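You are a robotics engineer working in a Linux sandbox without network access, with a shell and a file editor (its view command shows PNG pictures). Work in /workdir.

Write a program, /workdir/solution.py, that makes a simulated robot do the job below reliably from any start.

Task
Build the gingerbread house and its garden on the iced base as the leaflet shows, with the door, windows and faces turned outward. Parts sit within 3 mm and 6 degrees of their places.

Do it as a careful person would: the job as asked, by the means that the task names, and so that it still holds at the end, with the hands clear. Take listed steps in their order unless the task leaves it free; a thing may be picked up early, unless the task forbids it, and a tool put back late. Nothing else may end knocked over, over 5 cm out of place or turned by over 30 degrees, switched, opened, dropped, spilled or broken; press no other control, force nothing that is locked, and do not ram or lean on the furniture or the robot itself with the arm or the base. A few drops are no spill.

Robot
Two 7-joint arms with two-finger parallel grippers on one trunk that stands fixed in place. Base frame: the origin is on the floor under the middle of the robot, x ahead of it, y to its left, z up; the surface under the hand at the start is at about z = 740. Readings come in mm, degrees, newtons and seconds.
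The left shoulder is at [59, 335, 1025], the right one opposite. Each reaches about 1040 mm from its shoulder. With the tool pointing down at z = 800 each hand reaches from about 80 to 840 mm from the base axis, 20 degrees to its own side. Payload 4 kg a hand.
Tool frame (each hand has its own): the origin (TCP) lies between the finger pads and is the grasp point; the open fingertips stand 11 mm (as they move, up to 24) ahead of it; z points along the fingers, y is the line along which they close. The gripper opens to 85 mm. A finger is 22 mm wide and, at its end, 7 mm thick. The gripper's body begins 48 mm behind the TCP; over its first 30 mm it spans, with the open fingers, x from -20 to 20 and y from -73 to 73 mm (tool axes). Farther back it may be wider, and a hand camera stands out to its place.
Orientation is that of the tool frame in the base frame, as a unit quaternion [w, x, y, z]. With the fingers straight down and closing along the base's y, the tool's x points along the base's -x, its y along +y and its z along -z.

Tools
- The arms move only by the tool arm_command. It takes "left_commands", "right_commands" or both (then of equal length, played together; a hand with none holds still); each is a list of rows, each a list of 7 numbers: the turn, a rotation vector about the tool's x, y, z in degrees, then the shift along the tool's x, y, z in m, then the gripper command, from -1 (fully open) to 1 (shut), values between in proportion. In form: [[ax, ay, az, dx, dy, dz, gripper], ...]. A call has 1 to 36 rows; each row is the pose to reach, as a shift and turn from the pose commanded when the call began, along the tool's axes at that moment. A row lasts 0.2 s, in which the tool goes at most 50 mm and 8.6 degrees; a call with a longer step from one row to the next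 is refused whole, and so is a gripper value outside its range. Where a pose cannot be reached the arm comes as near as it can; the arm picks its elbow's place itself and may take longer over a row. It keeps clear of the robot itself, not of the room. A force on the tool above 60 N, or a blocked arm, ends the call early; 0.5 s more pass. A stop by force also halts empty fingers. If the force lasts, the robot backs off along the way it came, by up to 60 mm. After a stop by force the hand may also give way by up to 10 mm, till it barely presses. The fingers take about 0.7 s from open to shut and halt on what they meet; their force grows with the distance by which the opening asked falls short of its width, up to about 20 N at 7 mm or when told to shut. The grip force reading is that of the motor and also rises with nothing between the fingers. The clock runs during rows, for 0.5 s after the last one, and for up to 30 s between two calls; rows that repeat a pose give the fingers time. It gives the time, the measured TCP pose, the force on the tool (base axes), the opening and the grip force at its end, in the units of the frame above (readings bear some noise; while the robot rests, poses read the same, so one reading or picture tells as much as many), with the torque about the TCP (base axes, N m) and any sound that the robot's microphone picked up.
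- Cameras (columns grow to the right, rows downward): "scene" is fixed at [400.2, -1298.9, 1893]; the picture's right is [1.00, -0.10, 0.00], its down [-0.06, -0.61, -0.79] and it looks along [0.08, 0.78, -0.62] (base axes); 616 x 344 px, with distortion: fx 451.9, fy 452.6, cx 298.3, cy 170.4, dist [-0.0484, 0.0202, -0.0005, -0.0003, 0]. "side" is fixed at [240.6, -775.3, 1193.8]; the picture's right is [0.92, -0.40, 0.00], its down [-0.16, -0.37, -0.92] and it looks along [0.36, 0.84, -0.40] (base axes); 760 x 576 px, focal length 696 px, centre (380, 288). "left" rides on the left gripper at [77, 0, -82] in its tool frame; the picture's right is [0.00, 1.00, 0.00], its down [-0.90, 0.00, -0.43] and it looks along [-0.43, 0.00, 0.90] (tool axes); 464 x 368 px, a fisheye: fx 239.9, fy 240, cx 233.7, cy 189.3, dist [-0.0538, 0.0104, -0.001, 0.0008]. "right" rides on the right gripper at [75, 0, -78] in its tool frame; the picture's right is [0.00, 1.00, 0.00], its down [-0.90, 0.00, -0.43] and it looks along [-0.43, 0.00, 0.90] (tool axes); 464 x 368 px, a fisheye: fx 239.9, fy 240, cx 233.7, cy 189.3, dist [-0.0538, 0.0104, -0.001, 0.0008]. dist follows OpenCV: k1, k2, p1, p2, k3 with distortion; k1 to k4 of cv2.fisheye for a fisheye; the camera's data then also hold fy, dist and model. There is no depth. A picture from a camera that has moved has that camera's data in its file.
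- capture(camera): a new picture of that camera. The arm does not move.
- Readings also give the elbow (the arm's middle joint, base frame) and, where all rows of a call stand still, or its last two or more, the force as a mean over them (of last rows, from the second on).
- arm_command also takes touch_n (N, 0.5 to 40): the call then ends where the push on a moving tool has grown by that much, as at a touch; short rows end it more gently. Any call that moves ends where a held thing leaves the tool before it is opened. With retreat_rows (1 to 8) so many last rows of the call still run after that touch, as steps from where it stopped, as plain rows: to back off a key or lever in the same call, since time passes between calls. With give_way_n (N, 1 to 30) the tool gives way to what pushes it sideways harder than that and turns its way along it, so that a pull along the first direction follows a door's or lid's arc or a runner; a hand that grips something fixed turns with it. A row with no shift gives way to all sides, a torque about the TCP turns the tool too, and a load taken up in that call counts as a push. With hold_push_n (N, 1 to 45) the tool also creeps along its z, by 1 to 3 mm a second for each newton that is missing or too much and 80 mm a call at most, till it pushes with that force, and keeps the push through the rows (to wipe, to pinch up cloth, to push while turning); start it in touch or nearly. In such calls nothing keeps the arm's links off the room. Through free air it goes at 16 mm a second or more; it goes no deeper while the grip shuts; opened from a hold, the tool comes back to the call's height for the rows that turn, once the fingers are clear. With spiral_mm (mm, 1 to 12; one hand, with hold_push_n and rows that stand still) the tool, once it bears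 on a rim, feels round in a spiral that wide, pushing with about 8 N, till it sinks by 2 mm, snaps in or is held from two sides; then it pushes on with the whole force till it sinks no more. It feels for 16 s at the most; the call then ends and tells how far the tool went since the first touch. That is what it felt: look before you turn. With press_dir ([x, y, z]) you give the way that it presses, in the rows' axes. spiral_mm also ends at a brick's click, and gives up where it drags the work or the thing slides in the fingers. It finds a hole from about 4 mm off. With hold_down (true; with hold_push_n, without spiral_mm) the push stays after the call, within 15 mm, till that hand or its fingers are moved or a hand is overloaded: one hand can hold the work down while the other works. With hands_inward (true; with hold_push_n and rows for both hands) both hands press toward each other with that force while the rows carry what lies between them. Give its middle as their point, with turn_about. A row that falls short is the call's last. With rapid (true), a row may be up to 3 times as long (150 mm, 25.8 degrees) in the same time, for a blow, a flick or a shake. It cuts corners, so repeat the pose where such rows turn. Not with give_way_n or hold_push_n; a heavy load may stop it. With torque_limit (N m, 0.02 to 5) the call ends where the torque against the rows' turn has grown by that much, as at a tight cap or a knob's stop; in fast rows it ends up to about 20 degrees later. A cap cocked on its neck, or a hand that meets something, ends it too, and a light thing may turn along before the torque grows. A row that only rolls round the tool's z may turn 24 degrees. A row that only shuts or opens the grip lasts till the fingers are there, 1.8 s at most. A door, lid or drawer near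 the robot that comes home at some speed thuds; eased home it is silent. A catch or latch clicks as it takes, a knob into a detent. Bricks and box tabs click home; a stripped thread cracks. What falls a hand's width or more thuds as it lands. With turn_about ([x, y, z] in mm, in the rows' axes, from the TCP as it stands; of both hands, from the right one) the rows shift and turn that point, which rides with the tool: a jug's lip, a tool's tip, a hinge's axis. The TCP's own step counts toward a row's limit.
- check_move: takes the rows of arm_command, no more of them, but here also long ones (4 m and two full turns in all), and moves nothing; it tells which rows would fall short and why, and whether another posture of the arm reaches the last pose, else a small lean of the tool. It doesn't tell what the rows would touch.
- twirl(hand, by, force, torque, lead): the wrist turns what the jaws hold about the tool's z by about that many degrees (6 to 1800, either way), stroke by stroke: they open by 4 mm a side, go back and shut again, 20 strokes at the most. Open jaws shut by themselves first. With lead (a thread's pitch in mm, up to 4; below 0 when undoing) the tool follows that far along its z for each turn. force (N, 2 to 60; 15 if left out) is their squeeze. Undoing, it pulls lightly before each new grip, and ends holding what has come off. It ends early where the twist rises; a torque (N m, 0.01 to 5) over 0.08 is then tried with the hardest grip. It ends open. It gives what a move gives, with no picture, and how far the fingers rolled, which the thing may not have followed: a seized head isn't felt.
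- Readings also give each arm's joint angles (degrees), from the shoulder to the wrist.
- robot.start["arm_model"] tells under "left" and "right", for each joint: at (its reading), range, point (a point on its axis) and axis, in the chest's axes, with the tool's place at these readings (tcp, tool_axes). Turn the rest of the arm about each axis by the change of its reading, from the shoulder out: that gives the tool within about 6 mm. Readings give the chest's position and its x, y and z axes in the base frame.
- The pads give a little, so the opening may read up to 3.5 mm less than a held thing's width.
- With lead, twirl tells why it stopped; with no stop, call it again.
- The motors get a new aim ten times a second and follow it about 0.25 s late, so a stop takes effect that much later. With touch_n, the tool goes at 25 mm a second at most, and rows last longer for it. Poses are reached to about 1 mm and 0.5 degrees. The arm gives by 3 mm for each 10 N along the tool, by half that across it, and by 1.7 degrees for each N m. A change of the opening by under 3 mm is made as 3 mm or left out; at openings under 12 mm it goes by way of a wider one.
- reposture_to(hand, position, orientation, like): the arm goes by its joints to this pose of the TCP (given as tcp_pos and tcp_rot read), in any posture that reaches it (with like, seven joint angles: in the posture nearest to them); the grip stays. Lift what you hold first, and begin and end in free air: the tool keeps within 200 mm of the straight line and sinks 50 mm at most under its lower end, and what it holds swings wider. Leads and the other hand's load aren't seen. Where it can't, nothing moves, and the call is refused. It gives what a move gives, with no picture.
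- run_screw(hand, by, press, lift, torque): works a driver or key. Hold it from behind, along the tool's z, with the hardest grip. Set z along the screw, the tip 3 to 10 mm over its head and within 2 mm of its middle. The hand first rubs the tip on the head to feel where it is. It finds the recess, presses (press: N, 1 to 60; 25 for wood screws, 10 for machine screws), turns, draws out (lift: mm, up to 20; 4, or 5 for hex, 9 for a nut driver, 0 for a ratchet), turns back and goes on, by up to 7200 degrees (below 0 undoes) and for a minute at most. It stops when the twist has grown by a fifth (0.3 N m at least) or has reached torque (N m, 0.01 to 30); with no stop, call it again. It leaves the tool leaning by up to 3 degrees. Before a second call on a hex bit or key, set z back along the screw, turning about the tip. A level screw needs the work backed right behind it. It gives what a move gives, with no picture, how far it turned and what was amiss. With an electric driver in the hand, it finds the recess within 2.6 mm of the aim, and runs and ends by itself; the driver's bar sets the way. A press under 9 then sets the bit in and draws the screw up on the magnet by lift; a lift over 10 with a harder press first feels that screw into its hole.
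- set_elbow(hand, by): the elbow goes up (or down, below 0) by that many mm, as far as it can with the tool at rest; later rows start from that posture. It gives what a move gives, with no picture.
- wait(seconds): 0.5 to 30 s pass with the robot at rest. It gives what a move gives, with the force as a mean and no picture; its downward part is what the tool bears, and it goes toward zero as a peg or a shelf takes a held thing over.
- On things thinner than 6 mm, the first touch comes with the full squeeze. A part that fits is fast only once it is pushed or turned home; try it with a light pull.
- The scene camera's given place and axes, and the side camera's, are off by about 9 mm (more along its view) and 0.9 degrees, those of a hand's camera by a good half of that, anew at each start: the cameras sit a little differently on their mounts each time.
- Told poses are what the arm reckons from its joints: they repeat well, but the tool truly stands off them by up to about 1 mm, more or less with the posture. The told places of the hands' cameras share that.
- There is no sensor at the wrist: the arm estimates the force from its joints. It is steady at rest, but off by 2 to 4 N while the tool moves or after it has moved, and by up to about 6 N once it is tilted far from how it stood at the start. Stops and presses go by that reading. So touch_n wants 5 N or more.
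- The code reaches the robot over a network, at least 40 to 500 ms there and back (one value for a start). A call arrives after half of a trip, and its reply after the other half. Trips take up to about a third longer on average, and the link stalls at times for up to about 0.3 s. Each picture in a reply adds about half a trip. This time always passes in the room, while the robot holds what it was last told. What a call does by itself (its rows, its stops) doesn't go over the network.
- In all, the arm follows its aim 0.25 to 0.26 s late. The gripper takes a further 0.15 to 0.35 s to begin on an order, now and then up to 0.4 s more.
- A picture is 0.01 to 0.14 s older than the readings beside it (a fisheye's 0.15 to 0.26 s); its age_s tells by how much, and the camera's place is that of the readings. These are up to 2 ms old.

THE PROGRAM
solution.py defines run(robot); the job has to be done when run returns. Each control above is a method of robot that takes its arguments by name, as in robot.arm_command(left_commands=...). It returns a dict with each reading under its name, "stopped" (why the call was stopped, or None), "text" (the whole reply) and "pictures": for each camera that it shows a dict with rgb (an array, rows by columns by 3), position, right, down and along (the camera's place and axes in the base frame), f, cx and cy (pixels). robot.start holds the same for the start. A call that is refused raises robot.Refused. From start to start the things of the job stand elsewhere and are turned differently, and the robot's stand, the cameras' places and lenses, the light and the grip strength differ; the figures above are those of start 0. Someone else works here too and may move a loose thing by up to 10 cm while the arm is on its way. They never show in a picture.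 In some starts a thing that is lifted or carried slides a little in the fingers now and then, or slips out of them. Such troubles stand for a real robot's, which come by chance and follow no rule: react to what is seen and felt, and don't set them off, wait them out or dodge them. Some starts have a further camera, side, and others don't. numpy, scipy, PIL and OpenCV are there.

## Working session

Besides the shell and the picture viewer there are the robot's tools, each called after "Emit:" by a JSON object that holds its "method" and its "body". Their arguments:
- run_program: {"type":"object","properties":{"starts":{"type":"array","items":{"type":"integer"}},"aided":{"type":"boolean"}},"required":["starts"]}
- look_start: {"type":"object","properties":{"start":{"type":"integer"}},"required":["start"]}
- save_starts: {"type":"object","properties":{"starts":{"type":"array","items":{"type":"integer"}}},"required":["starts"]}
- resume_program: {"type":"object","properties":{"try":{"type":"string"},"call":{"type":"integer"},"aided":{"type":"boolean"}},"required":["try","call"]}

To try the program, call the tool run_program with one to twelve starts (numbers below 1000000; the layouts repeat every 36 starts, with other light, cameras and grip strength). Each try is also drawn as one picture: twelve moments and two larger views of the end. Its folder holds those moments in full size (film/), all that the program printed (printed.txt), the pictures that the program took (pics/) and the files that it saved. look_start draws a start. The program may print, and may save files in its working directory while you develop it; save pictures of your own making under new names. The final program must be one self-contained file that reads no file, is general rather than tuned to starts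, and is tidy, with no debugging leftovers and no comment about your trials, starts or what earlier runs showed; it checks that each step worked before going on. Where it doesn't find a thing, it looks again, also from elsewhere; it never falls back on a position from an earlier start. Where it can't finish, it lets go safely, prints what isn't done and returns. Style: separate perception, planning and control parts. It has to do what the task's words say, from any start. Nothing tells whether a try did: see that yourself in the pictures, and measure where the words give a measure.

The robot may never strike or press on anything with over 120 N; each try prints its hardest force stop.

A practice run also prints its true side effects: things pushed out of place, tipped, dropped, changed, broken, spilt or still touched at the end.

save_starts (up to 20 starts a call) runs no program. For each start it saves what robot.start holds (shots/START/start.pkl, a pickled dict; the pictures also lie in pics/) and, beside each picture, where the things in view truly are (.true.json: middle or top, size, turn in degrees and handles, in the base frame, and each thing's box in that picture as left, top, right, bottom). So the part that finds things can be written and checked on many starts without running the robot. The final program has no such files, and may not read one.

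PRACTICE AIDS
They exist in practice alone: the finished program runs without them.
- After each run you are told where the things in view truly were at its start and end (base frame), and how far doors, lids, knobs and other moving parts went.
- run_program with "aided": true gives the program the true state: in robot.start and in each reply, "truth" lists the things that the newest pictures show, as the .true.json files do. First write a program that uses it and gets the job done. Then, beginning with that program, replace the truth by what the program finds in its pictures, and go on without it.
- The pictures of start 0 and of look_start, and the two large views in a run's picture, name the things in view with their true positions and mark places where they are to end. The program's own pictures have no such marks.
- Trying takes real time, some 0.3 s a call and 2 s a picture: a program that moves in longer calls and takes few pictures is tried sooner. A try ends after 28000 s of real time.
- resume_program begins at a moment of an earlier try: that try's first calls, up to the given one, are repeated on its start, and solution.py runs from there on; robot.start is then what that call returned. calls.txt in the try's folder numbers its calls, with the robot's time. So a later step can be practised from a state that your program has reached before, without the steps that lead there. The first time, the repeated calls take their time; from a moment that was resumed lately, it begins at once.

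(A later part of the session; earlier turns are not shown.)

```bash
cd /workdir && cat src/3_perception.py
```

```text
# =====================================================================================
# Perception
# =====================================================================================

WORK_AREA = ((200.0, 960.0), (-660.0, 660.0))

# How far a thing may be from where it is thought to be, along and about its axes
FLAT = (6, 6, 0.02, 0.01, 0.01, 1.5)
STEADY = (0.12, 0.12, 0.01, 0.01, 0.01, 0.03)
IN_SLOT = (0.7, 0.7, 0.2, 4, 0.2, 0.6)
IN_HAND = (4, 0.8, 4, 0.5, 4, 0.5)
LET_GO = (2, 2, 2, 3, 2, 2)

# How things look from above: size, colours, colours beside them, headings to try, further turns that look alike
FOOTPRINTS = {BASE: (BASE_SIZE, WHITE, GREY | TAN, range(0, 180, 5), (0, 180)),
              RACK: (RACK_SIZE, TAN, PALE, range(0, 180, 5), (0, 90, 180, 270)),
              ROOF: (ROOF_SIZE, BROWN | RED, GREY, range(0, 180, 5), (0, 180)),
              LEAFLET: (LEAFLET_FOOT, WHITE, GREY, range(-120, -55, 5), (0,))}


def in_work_area(point):
    return all(low < value < high for value, (low, high) in zip(point, WORK_AREA))


def classify(rgb, table_colour):
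    """The colour class of every pixel, judged against the colour of the table."""
    level = np.log((rgb + 3) / (table_colour + 3))
    warm, yellow, light = level[..., 0] - level[..., 1], level[..., 1] - level[..., 2], level[..., 1]
    rules = [((warm < -0.18) & (yellow > 0.1), GREEN),
             ((warm > 0.13) & (yellow < 0.4 * warm) & (level[..., 0] > -1.0), RED),
             ((warm > 0.37) | ((warm > 0.27) & (light < -0.9)), BROWN),
             (light < -0.85, DARK),
             ((warm > 0.13) & (yellow > 0.2), TAN),
             (light > 0.22, WHITE)]
    return np.select(*zip(*rules), GREY).astype(np.uint8)


class Calibration:
    """How one arm's joints and its camera stand off from what the robot tells."""

    SIGMA = np.r_[[5.0] * 3, [0.6] * 3, [0.1] * 7]

    def __init__(self, arm_model, chest):
        self.model, self.chest = arm_model, chest
        self.values = np.zeros(13)
        self.table_colour = None

    def joint_axes(self, angles):
        """A point on each joint's axis and its direction, in the base frame."""
        pose, points, axes = self.chest, [], []
        for point, axis, at, angle in zip(self.model["point"], self.model["axis"], self.model["at"], angles):
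            points.append(apply(pose, point))
            axes.append(pose[:3, :3] @ unit(axis))
            pose = turned(pose, axes[-1] * (angle - at), points[-1])
        return np.array(points), np.array(axes)

    def bend(self, joints):
        """The motion that takes a told pose of the hand to the true one."""
        points, axes = joints
        turns = self.values[6:, None] * axes
        return from_step(np.r_[np.cross(points, np.radians(turns)).sum(0), turns.sum(0)])


class View:
    """One picture of a hand's camera, with the solids of the hands that may stand in it."""

    def __init__(self, picture, calibration, angles, hands):
        self.calibration, self.joints = calibration, calibration.joint_axes(angles)
        axes = Rotation.from_matrix(np.array([picture[k] for k in ("right", "down", "along")]).T)
        self.told = make_pose(axes.as_matrix(), picture["position"])
        self.focal = np.array([picture["f"], picture.get("fy", picture["f"])])
        self.centre = np.array([picture["cx"], picture["cy"]])
        self.distortion = np.array(picture["dist"][:4], float)
        self.rgb, self.hands = np.asarray(picture["rgb"], np.float32), hands
        self.update()
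        if calibration.table_colour is None:
            calibration.table_colour = self.table_colour()
        self.labels = classify(cv2.GaussianBlur(self.rgb, (3, 3), 0.6), calibration.table_colour)

    def update(self, correction=np.eye(4)):
        """Takes up the arm's newest calibration."""
        self.pose = correction @ self.calibration.bend(self.joints) @ self.told @ from_step(self.calibration.values[:6])
        self.eye = self.pose[:3, 3]

    def project(self, points):
        local = (points - self.eye) @ self.pose[:3, :3]
        radius = np.hypot(local[..., 0], local[..., 1]) + 1e-9
        angle = np.arctan2(radius, local[..., 2])
        bent = angle * np.polyval(np.r_[self.distortion[::-1], 1], angle ** 2)
        return local[..., :2] * (bent / radius)[..., None] * self.focal + self.centre

    def rays(self, pixels):
        flat = (pixels - self.centre) / self.focal
        bent = angle = norm(flat, axis=-1, keepdims=True) + 1e-9
        for _ in range(6):
            angle = bent / np.polyval(np.r_[self.distortion[::-1], 1], angle ** 2)
        return np.concatenate([flat / bent * np.sin(angle), np.cos(angle)], -1) @ self.pose[:3, :3].T

    def at_height(self, pixels, z):
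        rays = self.rays(pixels)
        return self.eye + rays * ((z - self.eye[2]) / rays[..., 2])[..., None]

    def shows(self, pixels, margin=5):
        size = np.array(self.rgb.shape[1::-1])
        inside = (pixels > margin).all(-1) & (pixels < size - 1 - margin).all(-1)
        return inside & (norm(pixels - self.centre, axis=-1) < self.focal[0] * 0.98 - margin)

    def sample(self, image, pixels, mode=cv2.INTER_NEAREST):
        pixels = np.clip(pixels, -1e3, 1e4).astype(np.float32)
        return cv2.remap(image, pixels[..., 0], pixels[..., 1], mode)

    def labels_at(self, points):
        """The colour class in which a grid of points appears; 0 outside the picture."""
        pixels = self.project(points)
        return self.sample(self.labels, pixels) * self.shows(pixels)

    def table_colour(self):
        pixels = self.project(plan_grid(((280, 700), (-450, 450)), 8, TABLE_Z))
        colours = self.sample(self.rgb, pixels)[self.shows(pixels)]
        colours = colours[(np.ptp(colours, axis=1) < 0.2 * colours.max(1)) & (colours.min(1) > 70)]
        return np.median(colours[colours[:, 1] <= np.percentile(colours[:, 1], 70)], axis=0)

    def first_hits(self, things, rays):
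        return first_hits(solids_of(things) + self.hands, self.eye, rays)

    def visible(self, features, things):
        """Those of the features that this picture should show clearly."""
        point, tangent, _, first, second = features.vectors.transpose(1, 0, 2)
        sight = unit(self.eye - point)
        facing = np.where(features.codes[:, 0] == OUTLINE, dot(first, sight) * dot(second, sight) < 0, dot(first, sight) > 0.3)
        keep = facing & (np.abs(dot(tangent, sight)) < 0.97) & self.shows(self.project(point))
        features, sight = features[keep], sight[keep]
        point, tangent, outward, first, _ = features.vectors.transpose(1, 0, 2)
        outline = features.codes[:, 0] == OUTLINE
        across = unit(np.cross(tangent, sight))
        across *= np.sign(dot(across, outward))[:, None]
        features.vectors[outline, 2] = across[outline]
        pixel_size = norm(self.eye - point, axis=1, keepdims=True) / self.focal[0]
        probes = point + np.where(outline[:, None], 2.5 * pixel_size * across, 0.5 * first)
        entry, behind = self.first_hits(things, probes - self.eye)
        return features[(entry > 0.998) & ~(outline & (behind > 0) & (behind & ~features.codes[:, 2] > 0))]

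    def match(self, features, radius):
        """Looks across each feature for its change of colour.

        Gives which were found, how many pixels off, and how that offset grows with a shift and a
        turn (about the origin of the base frame) of the feature.
        """
        point, tangent, outward = features.vectors.transpose(1, 0, 2)[:3]
        pixel = self.project(point)
        slopes = np.stack([self.project(point + 0.1 * axis) - pixel for axis in np.eye(3)], -1) / 0.1
        normal = unit(np.einsum("nij,nj->ni", slopes, tangent))[:, ::-1] * [1, -1]
        normal *= np.sign(dot(normal, np.einsum("nij,nj->ni", slopes, outward)))[:, None]
        gradient = np.einsum("ni,nij->nj", normal, slopes)
        offsets = np.arange(-radius - 5, radius + 5.1, 0.5)
        line = pixel[:, None] + normal[:, None] * offsets[:, None]
        colours, labels = self.sample(self.rgb, line, cv2.INTER_LINEAR), self.sample(self.labels, line)
        near = np.exp(-(offsets[10:-10] / radius) ** 2)
        found, offset = find_edges(colours, labels, features.codes, near)
        lines = features.codes[:, 0] == LINE
        found[lines], offset[lines] = find_lines(colours[lines], labels[lines], features.codes[lines], near)
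        return found, offset / 2 + offsets[0], np.c_[gradient, np.radians(np.cross(point, gradient))]


def window(profiles, shift):
    """The searched part of profiles that have ten spare samples at each end, moved by some samples."""
    return profiles[:, 10 + shift:profiles.shape[1] - 10 + shift]


def around(profiles, best, reach):
    return profiles[np.arange(len(best))[:, None], best[:, None] + np.arange(-reach, reach + 1)]


def find_edges(colours, labels, codes, weight):
    """In each profile, the step from the inside colours to the outside colours, to a fraction of a sample."""
    inside, outside = labels & codes[:, 1:2] > 0, labels & codes[:, 2:3] > 0
    fits = (sum(window(inside, -k) * 1 for k in range(2, 7)) >= 2) & (sum(window(outside, k) * 1 for k in range(2, 7)) >= 3)
    strength = fits * norm(window(colours, 2) - window(colours, -2), axis=2) * weight
    best = strength.argmax(1) + 10
    part = around(colours, best, 5)
    start, step = part[:, :2].mean(1), part[:, -2:].mean(1) - part[:, :2].mean(1)
    share = np.clip(dot(part - start[:, None], step[:, None]) / (dot(step, step)[:, None] + 1), 0, 1)
    return (strength.max(1) > 4) & (norm(step, axis=1) > 15), best + 5.5 - share.sum(1)


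def find_lines(colours, labels, codes, weight):
    """In each profile, the middle of a light line on the outside colours."""
    blue, outside = colours[..., 2], labels & codes[:, 2:3] > 0
    fits = np.all([sum(window(outside, s * k) * 1 for k in range(5, 11)) >= 2 for s in (-1, 1)], axis=0)
    strength = fits * (window(blue, 0) - np.maximum(window(blue, -8), window(blue, 8))) * weight
    best = strength.argmax(1) + 10
    part = around(blue, best, 8)
    part = np.maximum(part - (part.max(1) + part.min(1))[:, None] / 2, 0) + 1e-6
    return strength.max(1) > 10, best + part @ np.arange(-8, 9) / part.sum(1)


def plan_grid(area, spacing, z):
    x, y = np.meshgrid(*(np.arange(a, b, spacing) for a, b in area), indexing="ij")
    return np.stack([x, y, np.full(x.shape, z)], -1).astype(float)


def twist_map(pose):
    """Turns a step in the axes of a pose into a shift and a turn about the base frame's origin."""
    rotation, result = pose[:3, :3], np.zeros((6, 6))
    result[:3, :3] = result[3:, 3:] = rotation
    result[:3, 3:] = np.radians(np.cross(pose[:3, 3], rotation.T).T)
    return result


def solve_robustly(rows, offsets, sigma, so_far, scale):
    """The step that best explains the offsets, outliers aside, for unknowns with a known spread."""
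    rows, known = rows * sigma, so_far / np.maximum(sigma, 1e-9)
    step, weight = np.zeros(len(sigma)), np.ones(len(offsets))
    for width in (4 * scale, 2 * scale, scale, scale):
        weight = 1.5 / (1 + ((offsets - rows @ step) / width) ** 2)
        step = np.linalg.solve((rows.T * weight) @ rows + np.eye(len(sigma)), (rows.T * weight) @ offsets - known)
    return step * sigma


class Fit:
    """The motion that brings a model onto a picture, and the share of its features that then agree."""

    def __init__(self, change=np.eye(4), step=np.zeros(6), hits=0, count=0):
        self.change, self.step, self.hits, self.count = change, step, hits, count
        self.score = hits / max(count, 20)


class Scene:
    """What is known of the things on the table."""

    def __init__(self):
        self.things = {}

    def __getitem__(self, name):
        return self.things[name]

    def __iter__(self):
        return iter(self.things.values())

    def add(self, thing):
        self.things[thing.name] = thing
        return thing

    def copy(self):
        scene = Scene()
        for thing in self:
            scene.add(Thing(thing.name, thing.model, thing.pose)).put(thing.pose, scene.things.get(getattr(thing.parent, "name", None)))
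        return scene

    def family(self, thing):
        return [thing] + [other for other in self if other.parent is thing]

    def cloud(self, without=()):
        return np.vstack([np.zeros((0, 3))] + [apply(t.pose, t.model.cloud) for t in self if t not in without])

    def fit(self, views, thing, sigma, radii, about=None, start=np.eye(4), members=None):
        """Fits a thing with all that stands on it, without changing it.

        sigma is the expected error along and about the axes of the pose 'about'; radii are the
        search widths in pixels; start is a motion to try first.
        """
        local, sigma = thing.local, np.array(sigma, float)
        about = start @ (thing.pose if about is None else about)
        members = members or self.family(thing)
        things = list(dict.fromkeys(list(self) + members))
        total, change, seen = np.zeros(6), start, None
        for k, radius in enumerate(list(radii) + [2]):
            if seen is None or k == len(radii) - 1:
                thing.correct(change)
                features = sum((t.model.features.moved(t.pose) for t in members), Features())
                seen = [(view, view.visible(features, things).moved(inverse(change))) for view in views]
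                seen = [(view, chosen) for view, chosen in seen if len(chosen)]
                thing.local = local
                if not seen:
                    return Fit()
            found, offsets, rows = map(np.concatenate, zip(*(v.match(f.moved(change), radius) for v, f in seen)))
            if k == len(radii):
                return Fit(change, total, int((found & (np.abs(offsets) < 1.2)).sum()), len(found))
            total += solve_robustly(rows[found] @ twist_map(about), offsets[found], sigma, total, max(0.6, radius / 5))
            change = about @ from_step(total) @ inverse(about) @ start


def calibrate(views, scene, level):
    """Finds the errors of the arms and their cameras, and the base's pose, from pictures of its slots."""
    base = scene["base"]
    owners = list(dict.fromkeys(view.calibration for view in views))
    sigma = np.concatenate([[20.0, 20.0, 0.02, 0.01, 0.01, 5.0] if level else [20.0] * 3 + [5.0] * 3]
                           + [Calibration.SIGMA] * len(owners))
    origin = frame(*base.pose[:2, 3], TABLE_Z + BASE_SIZE[2], rz=heading(base.pose)) if level else base.pose
    total = np.zeros(6)
    # Each picture is matched on its own first, so that large errors cannot mislead the common fit.
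    guides = [scene.fit([view], base, (8, 8, 8, 1, 1, 2), (12, 6, 3)).change @ base.pose for view in views]
    for radius in (3, 3, 2, 2):
        base.put(origin @ from_step(total), None)
        all_rows, all_offsets, counts = [], [], []
        for view, guide in zip(views, guides or [base.pose] * len(views)):
            seen = view.visible(SLOTS.features.moved(guide), list(scene)[1:])
            found, offsets, rows = view.match(seen, radius) if len(seen) else (np.zeros(0, bool), np.zeros(0), np.zeros((0, 6)))
            rows, offsets = rows[found], offsets[found]
            offsets = offsets + rows @ to_step(guide @ inverse(base.pose))
            points, axes = view.joints
            column = 6 + 13 * owners.index(view.calibration)
            full = np.zeros((len(rows), len(sigma)))
            full[:, :6] = rows @ twist_map(origin)
            full[:, column:column + 6] = -rows @ twist_map(view.pose)
            full[:, column + 6:column + 13] = -rows @ np.c_[np.radians(np.cross(points, axes)), axes].T
            all_rows.append(full), all_offsets.append(offsets), counts.append(len(seen))
        so_far = np.concatenate([total] + [owner.values for owner in owners])
        step = solve_robustly(np.vstack(all_rows), np.concatenate(all_offsets), sigma, so_far, 5.0 if guides else 0.6)
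        total, guides = total + step[:6], None
        for k, owner in enumerate(owners):
            owner.values = owner.values + step[6 + 13 * k:19 + 13 * k]
        for view in views:
            view.update()
    base.put(origin @ from_step(total), None)
    return [float((np.abs(offsets) < 0.8).sum()) / max(count, 20) for offsets, count in zip(all_offsets, counts)]


def find_rectangles(view, size, wanted, unwanted, angles):
    """Poses of the likeliest level rectangles of a colour."""
    spacing = 4.0
    grid = plan_grid(WORK_AREA, spacing, TABLE_Z + size[2])
    labels = view.labels_at(grid)
    evidence = (labels & wanted > 0).astype(np.float32) - (labels & unwanted > 0)
    half = int(math.hypot(*size[:2]) / 2 / spacing) + 6
    x, y = np.mgrid[-half:half + 1, -half:half + 1] * spacing
    scores = []
    for angle in angles:
        c, s = direction(angle)[:2]
        beyond = np.maximum(np.abs(c * x + s * y) - size[0] / 2, np.abs(c * y - s * x) - size[1] / 2)
        inside, ring = beyond < 0, (beyond >= 0) & (beyond < 18)
        kernel = (inside / inside.sum() - 0.6 * ring / ring.sum()).astype(np.float32)
        scores.append(cv2.filter2D(evidence, -1, kernel, borderType=cv2.BORDER_CONSTANT))
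    best, turn, poses = np.max(scores, axis=0), np.argmax(scores, axis=0), []
    while len(poses) < 8 and best.max() > 0.45:
        cell = np.unravel_index(best.argmax(), best.shape)
        poses.append(frame(*grid[cell], rz=angles[turn[cell]]))
        best[norm(grid - grid[cell], axis=2) < max(min(size[:2]) * 0.9, 80)] = 0
    return poses


def locate(scene, views, thing):
    """Searches the pictures for a thing on the table, and moves it there. Tells whether it was found."""
    *footprint, turns = FOOTPRINTS[thing.model]
    others = scene.cloud(without=scene.family(thing))
    sigma = {BASE: (15, 15, 6, 3, 3, 5), LEAFLET: (15, 15, 0.1, 0.1, 0.1, 3)}.get(thing.model, (15, 15, 4, 0.7, 0.7, 5))
    fits = []
    for view in views:
        for pose in find_rectangles(view, *footprint):
            if (norm(others - pose[:3, 3], axis=1) > 30).all():
                starts = (on_table(thing.model, pose @ frame(rz=turn)) @ inverse(thing.pose) for turn in turns)
                fits += [scene.fit([view], thing, sigma, (10, 5, 3, 2), start=start) for start in starts]
    best = max(fits, key=lambda fit: fit.hits / (fit.count + 100), default=Fit())
    if best.hits >= 40 and best.score > 0.5:
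        thing.correct(best.change)
        return True
    return False


def confirm(scene, views, thing):
    """Refits a thing that lies on the table. Tells whether it is about where it was thought to be."""
    fit = scene.fit(views, thing, FLAT, (10, 5, 3, 2), start=on_table(thing.model, thing.pose) @ inverse(thing.pose))
    if fit.score > 0.5:
        thing.correct(fit.change)
    return fit.score > 0.5


def register(scene, view):
    """Takes out the small error by which the base's slots appear off in a picture. False if the base has moved."""
    base = scene["base"]
    tight, loose = (scene.fit([view], base, sigma, radii, members=[Thing("slots", SLOTS, np.eye(4), base)])
                    for sigma, radii in ((STEADY, (2, 2)), (FLAT, (12, 6, 3, 2))))
    view.update(inverse(tight.change))
    return loose.hits < 1.3 * tight.hits + 15 and (tight.count < 40 or tight.score > 0.3)


def measure(scene, views, part, sigma, about=None):
    """Refits a part, first to the first picture, which shows it best, then to all. Tells whether it was seen."""
    rough = scene.fit(views[:1], part, sigma, (10, 6, 3), about)
    fit = scene.fit(views, part, sigma, (3, 3, 2), about, rough.change)
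    if fit.score > 0.4:
        part.correct(fit.change)
        if part.model is STICK:
            part.put(align_stick(views[0], part.pose), part.parent)
    return fit.score > 0.4


def red_streaks(scene, view):
    """For each straight red streak that no known thing explains: its length and the pixels at its two ends."""
    red = cv2.morphologyEx(np.uint8(view.labels == RED), cv2.MORPH_CLOSE, np.ones((3, 3)))
    count, blobs = cv2.connectedComponents(red)
    things = [thing for thing in scene if thing.model not in (BASE, STICK)]
    for k in range(1, count):
        pixels = np.argwhere(blobs == k)[:, ::-1].astype(float)
        pixels = pixels[view.shows(pixels) & (view.rays(pixels)[:, 2] < -0.4)]
        if len(pixels) >= 20 and np.isfinite(view.first_hits(things, view.rays(pixels))[0]).mean() < 0.4:
            points = view.at_height(pixels, TABLE_Z + 10)
            middle = points.mean(0)
            axes = np.linalg.svd(points - middle, full_matrices=False)[2]
            along, across = axes[:2] @ (points - middle).T
            if across.std() < min(8.0, np.ptp(along) / 6) and in_work_area(middle):
                yield np.ptp(along), view.project(middle + np.outer([along.min(), along.max()], axes[0]))


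def resting_heights(base, ends):
    """The heights of a stick's ends as it lies on the table, on the base or against its edge."""
    shares = np.linspace(0, 1, 51)
    points = apply(inverse(base.pose), ends[0] + np.outer(shares, ends[1] - ends[0]))
    over = shares[(np.abs(points[:, :2]) < np.array(BASE_SIZE[:2]) / 2 - 3).all(1)]
    if len(over) < 3 or over.min() <= 0.5 <= over.max():
        rise = np.full(2, len(over) >= 3)
    else:
        rise = np.array([0, 1 / over.min()] if over.min() > 0.5 else [1 / (1 - over.max()), 0])
    return TABLE_Z + STICK_RADIUS + BASE_SIZE[2] * rise


def align_stick(view, pose):
    """The stick's pose, moved along itself to where its red ends sharply; its other end may fade to white."""
    shifts, half, eye = np.arange(-30, 30, 0.25), STICK_LENGTH / 2, apply(inverse(pose), view.eye)
    drop = np.zeros(len(shifts))
    for end, step, across in itertools.product((-1, 1), (-3, -2, -1, 1, 2, 3), (-2, 0, 2)):
        outline = half + STICK_RADIUS * abs(eye[0] - end * half) / norm(eye[1:])
        line = np.outer(shifts + end * (outline + step), (1, 0, 0)) + (0, across, 0)
        red, green, blue = view.sample(view.rgb, view.project(apply(pose, line))[None], cv2.INTER_LINEAR)[0].T
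        drop -= np.sign(step) * (red - green - np.abs(green - blue))
    return pose @ frame(shifts[drop.argmax()])


def stick_axis(pose, share=1.0, count=15):
    return apply(pose, np.outer(np.linspace(-share, share, count), (STICK_LENGTH / 2, 0, 0)))


def shows_stick(view, pose):
    return (view.labels_at(stick_axis(pose, 0.9)[None]) == RED).mean() > 0.4


def find_stick(scene, views):
    """The pose of the stick from the nearest picture that shows all of it lying, or None."""
    found, things = [], [thing for thing in scene if thing.model not in (BASE, STICK)]
    for view in views:
        for length, pixels in red_streaks(scene, view):
            if 0.62 < length / STICK_LENGTH < 1.25:
                ends = view.at_height(pixels, TABLE_Z + 13)
                for _ in range(3):
                    ends = view.at_height(view.project(ends), resting_heights(scene["base"], ends))
                    pose = align_stick(view, along_line(ends.mean(0), ends[1] - ends[0]))
                    ends = stick_axis(pose, count=2)
                axis = stick_axis(pose, 1.06)
                if view.shows(view.project(axis)).all() and (view.first_hits(things, axis - view.eye)[0] > 1).all():
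                    found.append((norm(view.eye - pose[:3, 3]), pose))
    return min(found, key=lambda entry: entry[0], default=(0, None))[1]
```

```bash
cd /workdir && cat src/4_planning.py
```

```text
# =====================================================================================
# Planning
# =====================================================================================

SHOULDERS = {"left": np.array([59.0, 335.0, 1025.0]), "right": np.array([59.0, -335.0, 1025.0])}
UPPER_ARM, FOREARM, WRIST = 421.0, 314.5, 309.5
MAX_REACH, MAX_TWIST = 726.0, 155.0
FINGERS_DOWN = frame(ry=180)
NEAR_EDGE = 275.0       # nothing is moved nearer to the robot than this, lest it leave the table
HOVER = 10.0     # how far a held part stays from everything while it is lined up


class Trouble(Exception):
    """A step did not work or cannot be done."""


def forearm(side, point, axis):
    """The forearm's direction and the wrist's distance from the shoulder, for a TCP and a tool axis."""
    reach = point - WRIST * axis - SHOULDERS[side]
    line, distance = unit(reach), np.clip(norm(reach, axis=-1, keepdims=True), 200.0, 733.0)
    along = (UPPER_ARM ** 2 - FOREARM ** 2 + distance ** 2) / (2 * distance)
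    across = unit(np.cross(UP, line))
    elbow = unit(np.cross(line, across) + across * (0.3 if side == "left" else -0.3))
    return unit(line * (distance - along) - elbow * np.sqrt(UPPER_ARM ** 2 - along ** 2)), norm(reach, axis=-1)


def tool_pose(side, point, axis, twist_angle):
    """The pose with this TCP and tool axis in which the last joint stands at about this angle."""
    y = unit(np.cross(axis, forearm(side, point, axis)[0]))
    return make_pose(np.c_[np.cross(y, axis), y, axis], point) @ frame(rz=twist_angle)


def posture(side, poses):
    """For tool poses: the wrist's distance from the shoulder, its bend and its twist."""
    x, y, axis, point = np.moveaxis(poses[..., :3, :], -1, 0)
    arm, distance = forearm(side, point, axis)
    bend = np.arccos(np.clip(dot(arm, axis), -1, 1))
    return distance, np.degrees(bend), np.degrees(np.arctan2(-dot(arm, y), dot(arm, x)))


def twist(side, poses):
    return posture(side, poses)[2]


def strain(side, poses):
    """How near the arm is to its limits in tool poses; over 1 is out of reach."""
    distance, bend, turn = posture(side, poses)
    near_trunk = np.maximum(420 - poses[..., 0, 3] + WRIST * poses[..., 0, 2], 0) / 220
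    return np.max(np.abs([(distance - 540) / (MAX_REACH - 540), (bend - 62) / 50, turn / MAX_TWIST, near_trunk]), axis=0)


def within_reach(side, pose, pivot, limit=MAX_REACH):
    """The pose, leaned about a point toward the shoulder as far as the arm's length needs."""
    for _ in range(8):
        wrist = pose[:3, 3] - WRIST * pose[:3, 2]
        excess = norm(wrist - SHOULDERS[side]) - limit
        if excess < 0.1:
            break
        axis = np.cross(unit(wrist - SHOULDERS[side]), wrist - pivot)
        pose = turned(pose, unit(axis) * min(math.degrees(excess / norm(axis)), 10.0), pivot)
    return pose


def gaze(side, target, distance, twist_angle, tilt=(0.0, 0.0, 0.0)):
    """A tool pose that points down at a target from a distance, so that its camera has it in clear view."""
    axis = unit(0.15 * unit(target - SHOULDERS[side]) - UP + tilt)
    leaned = within_reach(side, tool_pose(side, target - axis * distance, axis, 0.0), target, 700.0)
    return tool_pose(side, leaned[:3, 3], leaned[:3, 2], twist_angle)


def clearance(boxes, pose, cloud):
    """The distance of boxes, given in the frame of a pose, from the table and from a cloud of points."""
    free = (np.minimum(boxes[:, 0] * pose[2, :3], boxes[:, 1] * pose[2, :3]).sum(1) + pose[2, 3]).min() - TABLE_Z
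    free, points = min(free, 20.0), pose[:3, :3].T @ (cloud - pose[:3, 3]).T
    points = points[:, ((points > boxes.min((0, 1))[:, None] - 20) & (points < boxes.max((0, 1))[:, None] + 20)).all(0)]
    beyond = np.maximum(np.maximum(boxes[:, 0, :, None] - points, points - boxes[:, 1, :, None]), 0)
    return min(free, math.sqrt((beyond ** 2).sum(1).min(initial=np.inf)))


def route(side, start, start_twist, end, opening, load, cloud):
    """Poses from start to end on the lowest arch that keeps the hand and its load clear."""
    boxes, end_twist = hand_boxes(opening), twist(side, end)
    pivot = np.array([0.0, 0.0, fingertip(opening)]) if load is None else load.local[:3, 3]

    def pose_at(share, top):
        progress = share if top is None else smooth((share - 0.12) / 0.76)
        axis, point = (start + (end - start) * progress)[:3, 2:].T
        if top is not None:
            point[2] += (top - point[2]) * smooth(min(share, 1 - share) / 0.3)
        pose = tool_pose(side, point, unit(axis), start_twist + (end_twist - start_twist) * progress)
        return within_reach(side, pose, apply(pose, pivot), MAX_REACH + 3)

    def room(pose):
        free = clearance(boxes, pose, cloud)
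        return free if load is None else min(free, clearance(load.model.bounds[None], pose @ load.local, cloud))

    ends = [(pose[:3, 3], room(pose)) for pose in (start, end)]
    best = (-np.inf, None)
    for lift in (None, 0, 30, 60, 100, 150):
        top = None if lift is None else max(start[2, 3], end[2, 3]) + lift
        poses = [pose_at(share, top) for share in np.linspace(0, 1, 61)[1:]]
        wanted = [min([18.0] + [0.7 * free - 0.5 + 0.2 * norm(pose[:3, 3] - at) for at, free in ends]) for pose in poses]
        spare = min(room(pose) - need for pose, need in zip(poses, wanted))
        best = max(best, (spare, poses), key=lambda entry: entry[0])
        if spare >= 0:
            break
    if best[0] < -9:
        raise Trouble("no clear way for the %s hand" % side)
    return best[1]


def arm_line(side, tool):
    """Points along the middle of an arm, from the back of the gripper to the elbow."""
    point, axis = tool[:3, 3], tool[:3, 2]
    wrist = point - WRIST * axis
    return np.r_[np.linspace(point - 190 * axis, wrist, 4), np.linspace(wrist, wrist - FOREARM * forearm(side, point, axis)[0], 8)]


def viewpoint(scene, side, twist_now, part, tools, opening):
    """A pose from which one hand sees, along the jaws' line, the part that the other holds in these tool poses."""
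    holder = next(other for other in SHOULDERS if other != side)
    hands = [Thing("hand", hand_model(round(opening)), tool) for tool in tools]
    loads = [apply(tool @ part.local, part.model.cloud) for tool in tools]
    target = np.mean([load.mean(0) for load in loads], axis=0)
    cloud = np.vstack([scene.cloud(without=[part])] + loads + [apply(hand.pose, hand.model.cloud) for hand in hands])
    others = solids_of([thing for thing in scene if thing is not part and thing.model is not LEAFLET])
    axes = [-direction(turn) * direction(tilt)[1] - UP * direction(tilt)[0] for turn in range(0, 360, 15) for tilt in (25, 40, 55)]
    poses = np.array([tool_pose(side, target - axis * distance, axis, angle)
                      for axis in axes for distance in (160, 220) for angle in range(-135, 136, 45)])
    poses = poses[strain(side, poses) < 0.92]
    eyes = poses[:, :3, :3] @ CAMERA + poses[:, :3, 3]
    worth = (np.abs(unit(eyes - target) @ tools[0][:3, 1]) - norm(eyes - target, axis=1) / 600
             - np.abs(twist(side, poses) - twist_now) / 2500 + 1)
    best, other_arm = (0.0, None), np.vstack([arm_line(holder, tool) for tool in tools])
    for k in np.argsort(-worth):
        if worth[k] <= best[0]:
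            break
        apart = norm(arm_line(side, poses[k])[:, None] - other_arm, axis=2).min()
        if apart > 190 and clearance(hand_boxes(85), poses[k], cloud) >= 20:
            seen = np.mean([first_hits(others + solids_of([hand]), eyes[k], load[::7] - eyes[k])[0] > 0.99
                            for hand, load in zip(hands, loads)])
            best = max(best, (worth[k] * (0.3 + 0.7 * seen), poses[k]), key=lambda entry: entry[0])
    return best[1]


class Hold:
    """A way to hold a thing: the tool's pose in the thing's frame and the openings that go with it."""

    def __init__(self, anchor, depth, width, squeezed, play, cost, leans=(0,)):
        self.tool = anchor @ FINGERS_DOWN @ frame(z=depth - fingertip(width))
        self.width, self.squeezed, self.cost, self.leans = width, squeezed, cost, np.array(leans)
        self.wide, self.loose = width + 2 * play, width + play


def face_hold(anchor, cost):
    """A cookie by its faces. It breaks in a harder grip, and it may be leaned in its slot for reach."""
    return Hold(anchor, 12, 7, 6.4, 8, cost, (0, -3, 3, -6, 6))


def cookie_holds(*anchors):
    """With the hand tilted in the cookie's plane."""
    return [face_hold(frame(x, 0, z, ry=tilt) @ frame(rz=flip), abs(tilt) / 35 + abs(x) / 40)
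            for x, z in anchors for tilt in (0, -12, 12, -24, 24, -35, 35) for flip in (0, 180)]


def peg_holds():
    """A gable by one of its pegs, which lets the hand lean far out of its plane."""
    x, z = on_slope(31, 2)
    return [Hold(frame(rz=turn) @ frame(x, 0, z, ry=PITCH) @ frame(rx=tilt, z=abs(tilt) / 16) @ frame(rz=flip), 0, 18, 17.2, 6, 5)
            for turn in (0, 180) for tilt in (-24, -14, 14, 24) for flip in (-90, 90)]


def branch_holds():
    """By the branches on one side, which leaves room for the forked tree."""
    return [face_hold(frame(rz=turn) @ frame(7 + direction(tilt) @ (11, 12, 0), 0, 60 - tilt / 4, ry=tilt) @ frame(rz=flip), tilt / 35)
            for turn in (0, 180) for tilt in (0, 12, 24, 35) for flip in (0, 180)]


def knob_holds():
    """By the knob, with the lowest corner of the fingers just clear of the roof."""
    return [Hold(frame(z=8 + np.abs(direction(tilt)) @ (12, 11, 0), ry=tilt, rz=turn), 12, 19.2, 17.8, 8, abs(tilt) / 40)
            for turn in range(0, 360, 30) for tilt in (0, -14, 14, -27, 27, -40, 40)]


def cane_holds():
    """Across the hook, which keeps the hand slim toward the house."""
    return [Hold(frame(11, shift, 57 - abs(tilt) / 9, rx=tilt) @ frame(rz=turn), 12, 30, 29.3, 6,
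                 abs(tilt) / 35 + abs(shift) / 12)
            for shift in (0, -6, 6) for tilt in (0, -12, 12, -24, 24, -35, 35) for turn in (-90, 90)]


def stick_holds(along=0.0, rolls=(0,)):
    """From above, with the lowest corner of the fingers just under the stick's axis."""
    return [Hold(frame(along + 7 * np.sign(tilt), rx=roll) @ frame(z=11 * abs(direction(tilt)[1]) - 3.4 + abs(roll) / 10, ry=tilt)
                 @ frame(rz=flip), 0, 10, 9.3, 7, abs(tilt) / 20 + abs(roll) / 6 + abs(along) / 20)
            for tilt in (0, -12, 12, -24, 24) for roll in rolls for flip in (0, 180)]


HOLDS = {DOOR_GABLE: cookie_holds((0, 103)) + peg_holds(), WINDOW_GABLE: cookie_holds((0, 103)) + peg_holds(),
         WALL: cookie_holds((0, 62)), FENCE: cookie_holds((0, 24), (-12, 24), (12, 24), (-24, 24), (24, 24)),
         MAN: cookie_holds((0, 57)), SNOWMAN: cookie_holds((0, 47)), FORKED_TREE: cookie_holds((0, 58)),
         POINTED_TREE: branch_holds(), ROOF: knob_holds(), CANE: cane_holds(), STICK: [hold for along in (0, -25, 25, -50, 50) for hold in stick_holds(along)]}


class Place:
    """Where a part belongs: its equally good poses, and its way there along its own z.

    The part is clear of all at 'depth' above its seat, meets what guides it at 'entry', and is let
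    go at 'release' from its seat. 'guides' names the places of the parts that it has to fit.
    """

    def __init__(self, name, model, poses, depth=TAB_DEPTH, entry=TAB_DEPTH, guides=(), release=np.eye(4)):
        self.name, self.model, self.poses, self.release = name, model, poses, release
        self.depth, self.entry, self.guides = depth, entry, guides


def leaflet_steps():
    """The places on the base in the order of the leaflet; those in one list take parts that are alike."""
    house, gables = frame(HOUSE_X, np.mean(GABLE_Y)), ("door gable", "window gable")
    slot = {name: frame(*centre) for name, centre in GARDEN_SLOTS.items()}
    x, z = on_slope(ROOF_SIZE[0] / 2 + 0.5, 0)
    ridge = house @ frame(z=APEX + STICK_RADIUS / direction(90 - PITCH)[0])
    sides = (("right", 0), ("left", 180))
    return [[Place("door gable", DOOR_GABLE, [frame(HOUSE_X, GABLE_Y[0])])],
            [Place("window gable", WINDOW_GABLE, [frame(HOUSE_X, GABLE_Y[1], rz=180)])],
            [Place(name + " wall", WALL, [house @ frame(rz=turn) @ frame(50, rz=90)], 80, 46, gables) for name, turn in sides],
            [Place(name + " roof", ROOF, [house @ frame(rz=turn) @ frame(x, 0, z, ry=PITCH)], 14, 12, gables, frame(z=0.5))
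             for name, turn in sides],
            [Place("gingerbread man", MAN, [slot["gingerbread man"]])],
            [Place("snowman", SNOWMAN, [slot["snowman"]])],
            [Place("forked tree", FORKED_TREE, [slot["forked tree"]])],
            [Place("peppermint stick", STICK, [ridge @ frame(rz=turn) for turn in (-90, 90)], 10, 3, (), frame(z=1.0))],
            [Place(name + " fence", FENCE, [slot[name + " fence"]]) for name, _ in sides],
            [Place(name + " cane", CANE, [frame(x, CANE_Y, rz=turn)], release=frame(z=2.5, ry=-2.5))
             for (name, turn), x in zip(sides, CANE_X[::-1])],
            [Place("pointed tree", POINTED_TREE, [slot["forked tree"] @ frame(rz=turn) for turn in (-90, 90)],
                   76, 40, ("forked tree",))]]


def guided(goal, model, guides):
    """The goal, shifted as the parts that it has to fit (pairs of a true and a planned pose) stand off."""
    shifts = []
    for true, planned in guides:
        crossing = apply(inverse(planned) @ goal, model.middle) * (1, 0, 1)
        shifts.append((apply(true, crossing) - apply(planned, crossing)) * (1, 1, 0))
    return shifted(goal, np.clip(np.mean(shifts, axis=0), -2, 2)) if shifts else goal


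def strain_cost(side, tools, limit=1.0):
    """The cost of reaching each of some groups of tool poses; infinite beyond the limit."""
    worst = strain(side, tools).max(-1)
    return np.where(worst > limit, np.inf, 6 * np.maximum(worst - 0.6, 0) ** 2)


def crowding_cost(tools, opening, cloud):
    free = min(clearance(hand_boxes(opening), tool, cloud) for tool in tools)
    return max(10 - free, 0) / 5 if free > 0.5 else np.inf


class Pick:
    """The cheapest way for one hand to take a part in one hold."""

    def __init__(self, side, part, hold, cloud):
        self.side, self.part, self.hold, self.cost = side, part, hold, np.inf
        tools = np.array([[self.tool(lean, rise) for rise in (0, TAB_DEPTH + 3)] for lean in hold.leans])
        costs = hold.cost + 0.25 * np.abs(hold.leans) + strain_cost(side, tools)
        for k in np.argsort(costs):
            if costs[k] < self.cost:
                cost = costs[k] + crowding_cost(tools[k], self.opening(hold.leans[k]), cloud)
                if cost < self.cost:
                    self.cost, self.lean, self.twist = cost, hold.leans[k], twist(side, tools[k, 0])

    def tool(self, lean, rise=0.0):
        start = along_line(*self.part.pose[:3, [3, 0]].T) if len(self.hold.leans) > 1 else self.part.pose
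        return start @ frame(rx=lean) @ frame(z=rise) @ self.hold.tool

    def opening(self, lean):
        """Wide enough to pass the top of a part that does not yet lean as the hand does."""
        if len(self.hold.leans) == 1:
            return self.hold.wide
        top = apply(inverse(self.tool(lean)) @ self.part.pose, (0, 0, self.part.model.bounds[1, 2]))
        return self.hold.wide + 2 * abs(top[1])


class Plan:
    """A pick, and the pose of a place to which it brings the part."""

    def __init__(self, pick, place, goal):
        self.pick, self.place, self.goal = pick, place, goal
        self.tools = np.array([goal @ place.release @ frame(z=z) @ pick.hold.tool for z in (0, place.depth + HOVER)])
        self.cost = pick.cost


def plans_for(scene, part, places, origin, holds=None):
    """For each place, whose poses are given in the frame 'origin': the plans that touch nothing."""
    cloud = scene.cloud(without=[part])
    around_part = cloud[norm(cloud - part.pose[:3, 3], axis=1) < 300]
    picks = [Pick(side, part, hold, around_part) for side in SHOULDERS for hold in holds or HOLDS[part.model]]
    plans = {}
    for place in places:
        around_place = cloud[norm(cloud - (origin @ place.poses[0])[:3, 3], axis=1) < 300]
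        plans[part, place] = [Plan(pick, place, goal) for pick in picks if pick.cost < np.inf for goal in place.poses]
        for plan in plans[part, place]:
            plan.cost += crowding_cost(origin @ plan.tools, plan.pick.hold.loose, around_place)
    return plans


def cheapest(plans, origin, limit):
    """The cost of the best of some plans, with the reach at the place, and that plan. 99 stands for none."""
    best = (99.0, None)
    for side in SHOULDERS:
        own = [plan for plan in plans if plan.pick.side == side and plan.cost < np.inf]
        if own:
            tools = origin @ np.array([plan.tools for plan in own])
            turning = np.abs(twist(side, tools[:, 0]) - [plan.pick.twist for plan in own]) / 400
            costs = strain_cost(side, tools, limit) + turning + [plan.cost for plan in own]
            best = min(best, (costs.min(), own[costs.argmin()]), key=lambda entry: entry[0])
    return best


def pair_up(plans, origin, limit=1.0):
    """Pairs like parts with their places at the least cost. Gives the costs and plans, cheapest first."""
    parts, places = (list(dict.fromkeys(keys)) for keys in zip(*plans))
    best = {pair: cheapest(options, origin, limit) for pair, options in plans.items()}
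    pairings = [[best[pair] for pair in zip(order, places)] for order in itertools.permutations(parts)]
    return sorted(min(pairings, key=lambda pairing: sum(cost for cost, _ in pairing)), key=lambda entry: entry[0])


def step_plans(scene, parts, places, origin):
    return {pair: plans for part in parts for pair, plans in plans_for(scene, part, places, origin).items()}


def forecast(scene, steps):
    """The plans of all steps, each made as if those before were done and the base stood free."""
    scene, result = scene.copy(), []
    base = scene["base"]
    base.put(shifted(level(base.pose), (0, 3000, 0)), None)
    for places in steps:
        parts = [thing for thing in scene if thing.model is places[0].model]
        if parts[0].model is not STICK:
            result.append(step_plans(scene, parts, places, base.pose))
        for part, place in zip(parts, places):
            part.put(base.pose @ place.poses[0], base)
    return result


def margin(model, pose, cloud):
    """The level distance of points from the outline of a thing; below 0 where they lie inside it."""
    beyond = np.abs(apply(inverse(level(pose)), cloud) - model.middle)[:, :2] - np.ptp(model.bounds, axis=0)[:2] / 2
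    return (norm(np.maximum(beyond, 0), axis=1) + np.minimum(beyond.max(1), 0)).min()


def clear_shifts(scene, reach=200):
    """The shifts by which the base can slide in a straight line, nearest first."""
    base = scene["base"]
    cloud = scene.cloud(without=[thing for thing in scene if thing.model in (BASE, STICK)])
    cloud = cloud[(cloud[:, 2] < TABLE_Z + 30) & (norm(cloud - base.pose[:3, 3], axis=1) < reach + 220)]
    nearest = apply(base.pose, BASE.cloud)[:, 0].min()
    needed, shifts = min(margin(BASE, base.pose, cloud) - 1, 18), [np.zeros(3)]
    for angle in range(0, 360, 10):
        for shift in np.outer(np.arange(12, reach, 12), direction(angle)):
            if margin(BASE, shifted(base.pose, shift), cloud) < needed or nearest + shift[0] < min(nearest, NEAR_EDGE):
                break
            shifts.append(shift)
    return sorted(shifts, key=norm)


def base_shift(scene, steps):
    """The shift of the base that brings all its places within reach; zero if they are."""
    plans, origin = forecast(scene, steps), level(scene["base"].pose)

    def cost(shift, limit):
        return sum(cost for step in plans for cost, _ in pair_up(step, shifted(origin, shift), limit)) + norm(shift) / 15

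    if cost(np.zeros(3), 0.98) < 99:
        return np.zeros(3)
    return min((shift for shift in clear_shifts(scene) if shift[0] <= 0), key=lambda shift: cost(shift, 0.96))


def drag_tool(scene, shift):
    """The hand and the pose in which one open finger stands in the gable's slot, to slide the base by a shift."""
    base, options = scene["base"], []
    along, across = (shift @ base.pose[:3, :3])[:2]
    spot = base.pose @ frame(HOUSE_X + 16, GABLE_Y[0], -5, rz=0 if across > 0 else 180) @ frame(rx=6)
    for side, flip in itertools.product(SHOULDERS, (0, 180)):
        tool = spot @ frame(y=46, rz=flip) @ FINGERS_DOWN @ frame(z=-fingertip(85))
        options.append((strain(side, np.array([tool, shifted(tool, shift)])).max(), side, tool))
    return min(options, key=lambda option: option[0])[1:]


def parking_place(scene, shift):
    """A free spot on the table for the stick, clear of the base's way."""
    base = scene["base"]
    cloud = np.vstack([scene.cloud(without=[scene["peppermint stick"]])[::2]]
                      + [apply(shifted(base.pose, shift * share), BASE.cloud[::3]) for share in (0.5, 1)])
    spots = [frame(x, y, TABLE_Z + STICK_RADIUS, rz=turn) for x in range(340, 741, 25) for y in range(-440, 441, 40)
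             for turn in (0, 45, 90, 135)]
    spot = max((spot for spot in spots if stick_axis(spot)[:, 0].min() > NEAR_EDGE + 15),
               key=lambda spot: min(margin(STICK, spot, cloud), 70) - norm(spot[:2, 3] - (480, 0)) / 30)
    return Place("free spot", STICK, [spot, spot @ frame(rz=180)], 20, 3, (), frame(z=0.5))
```

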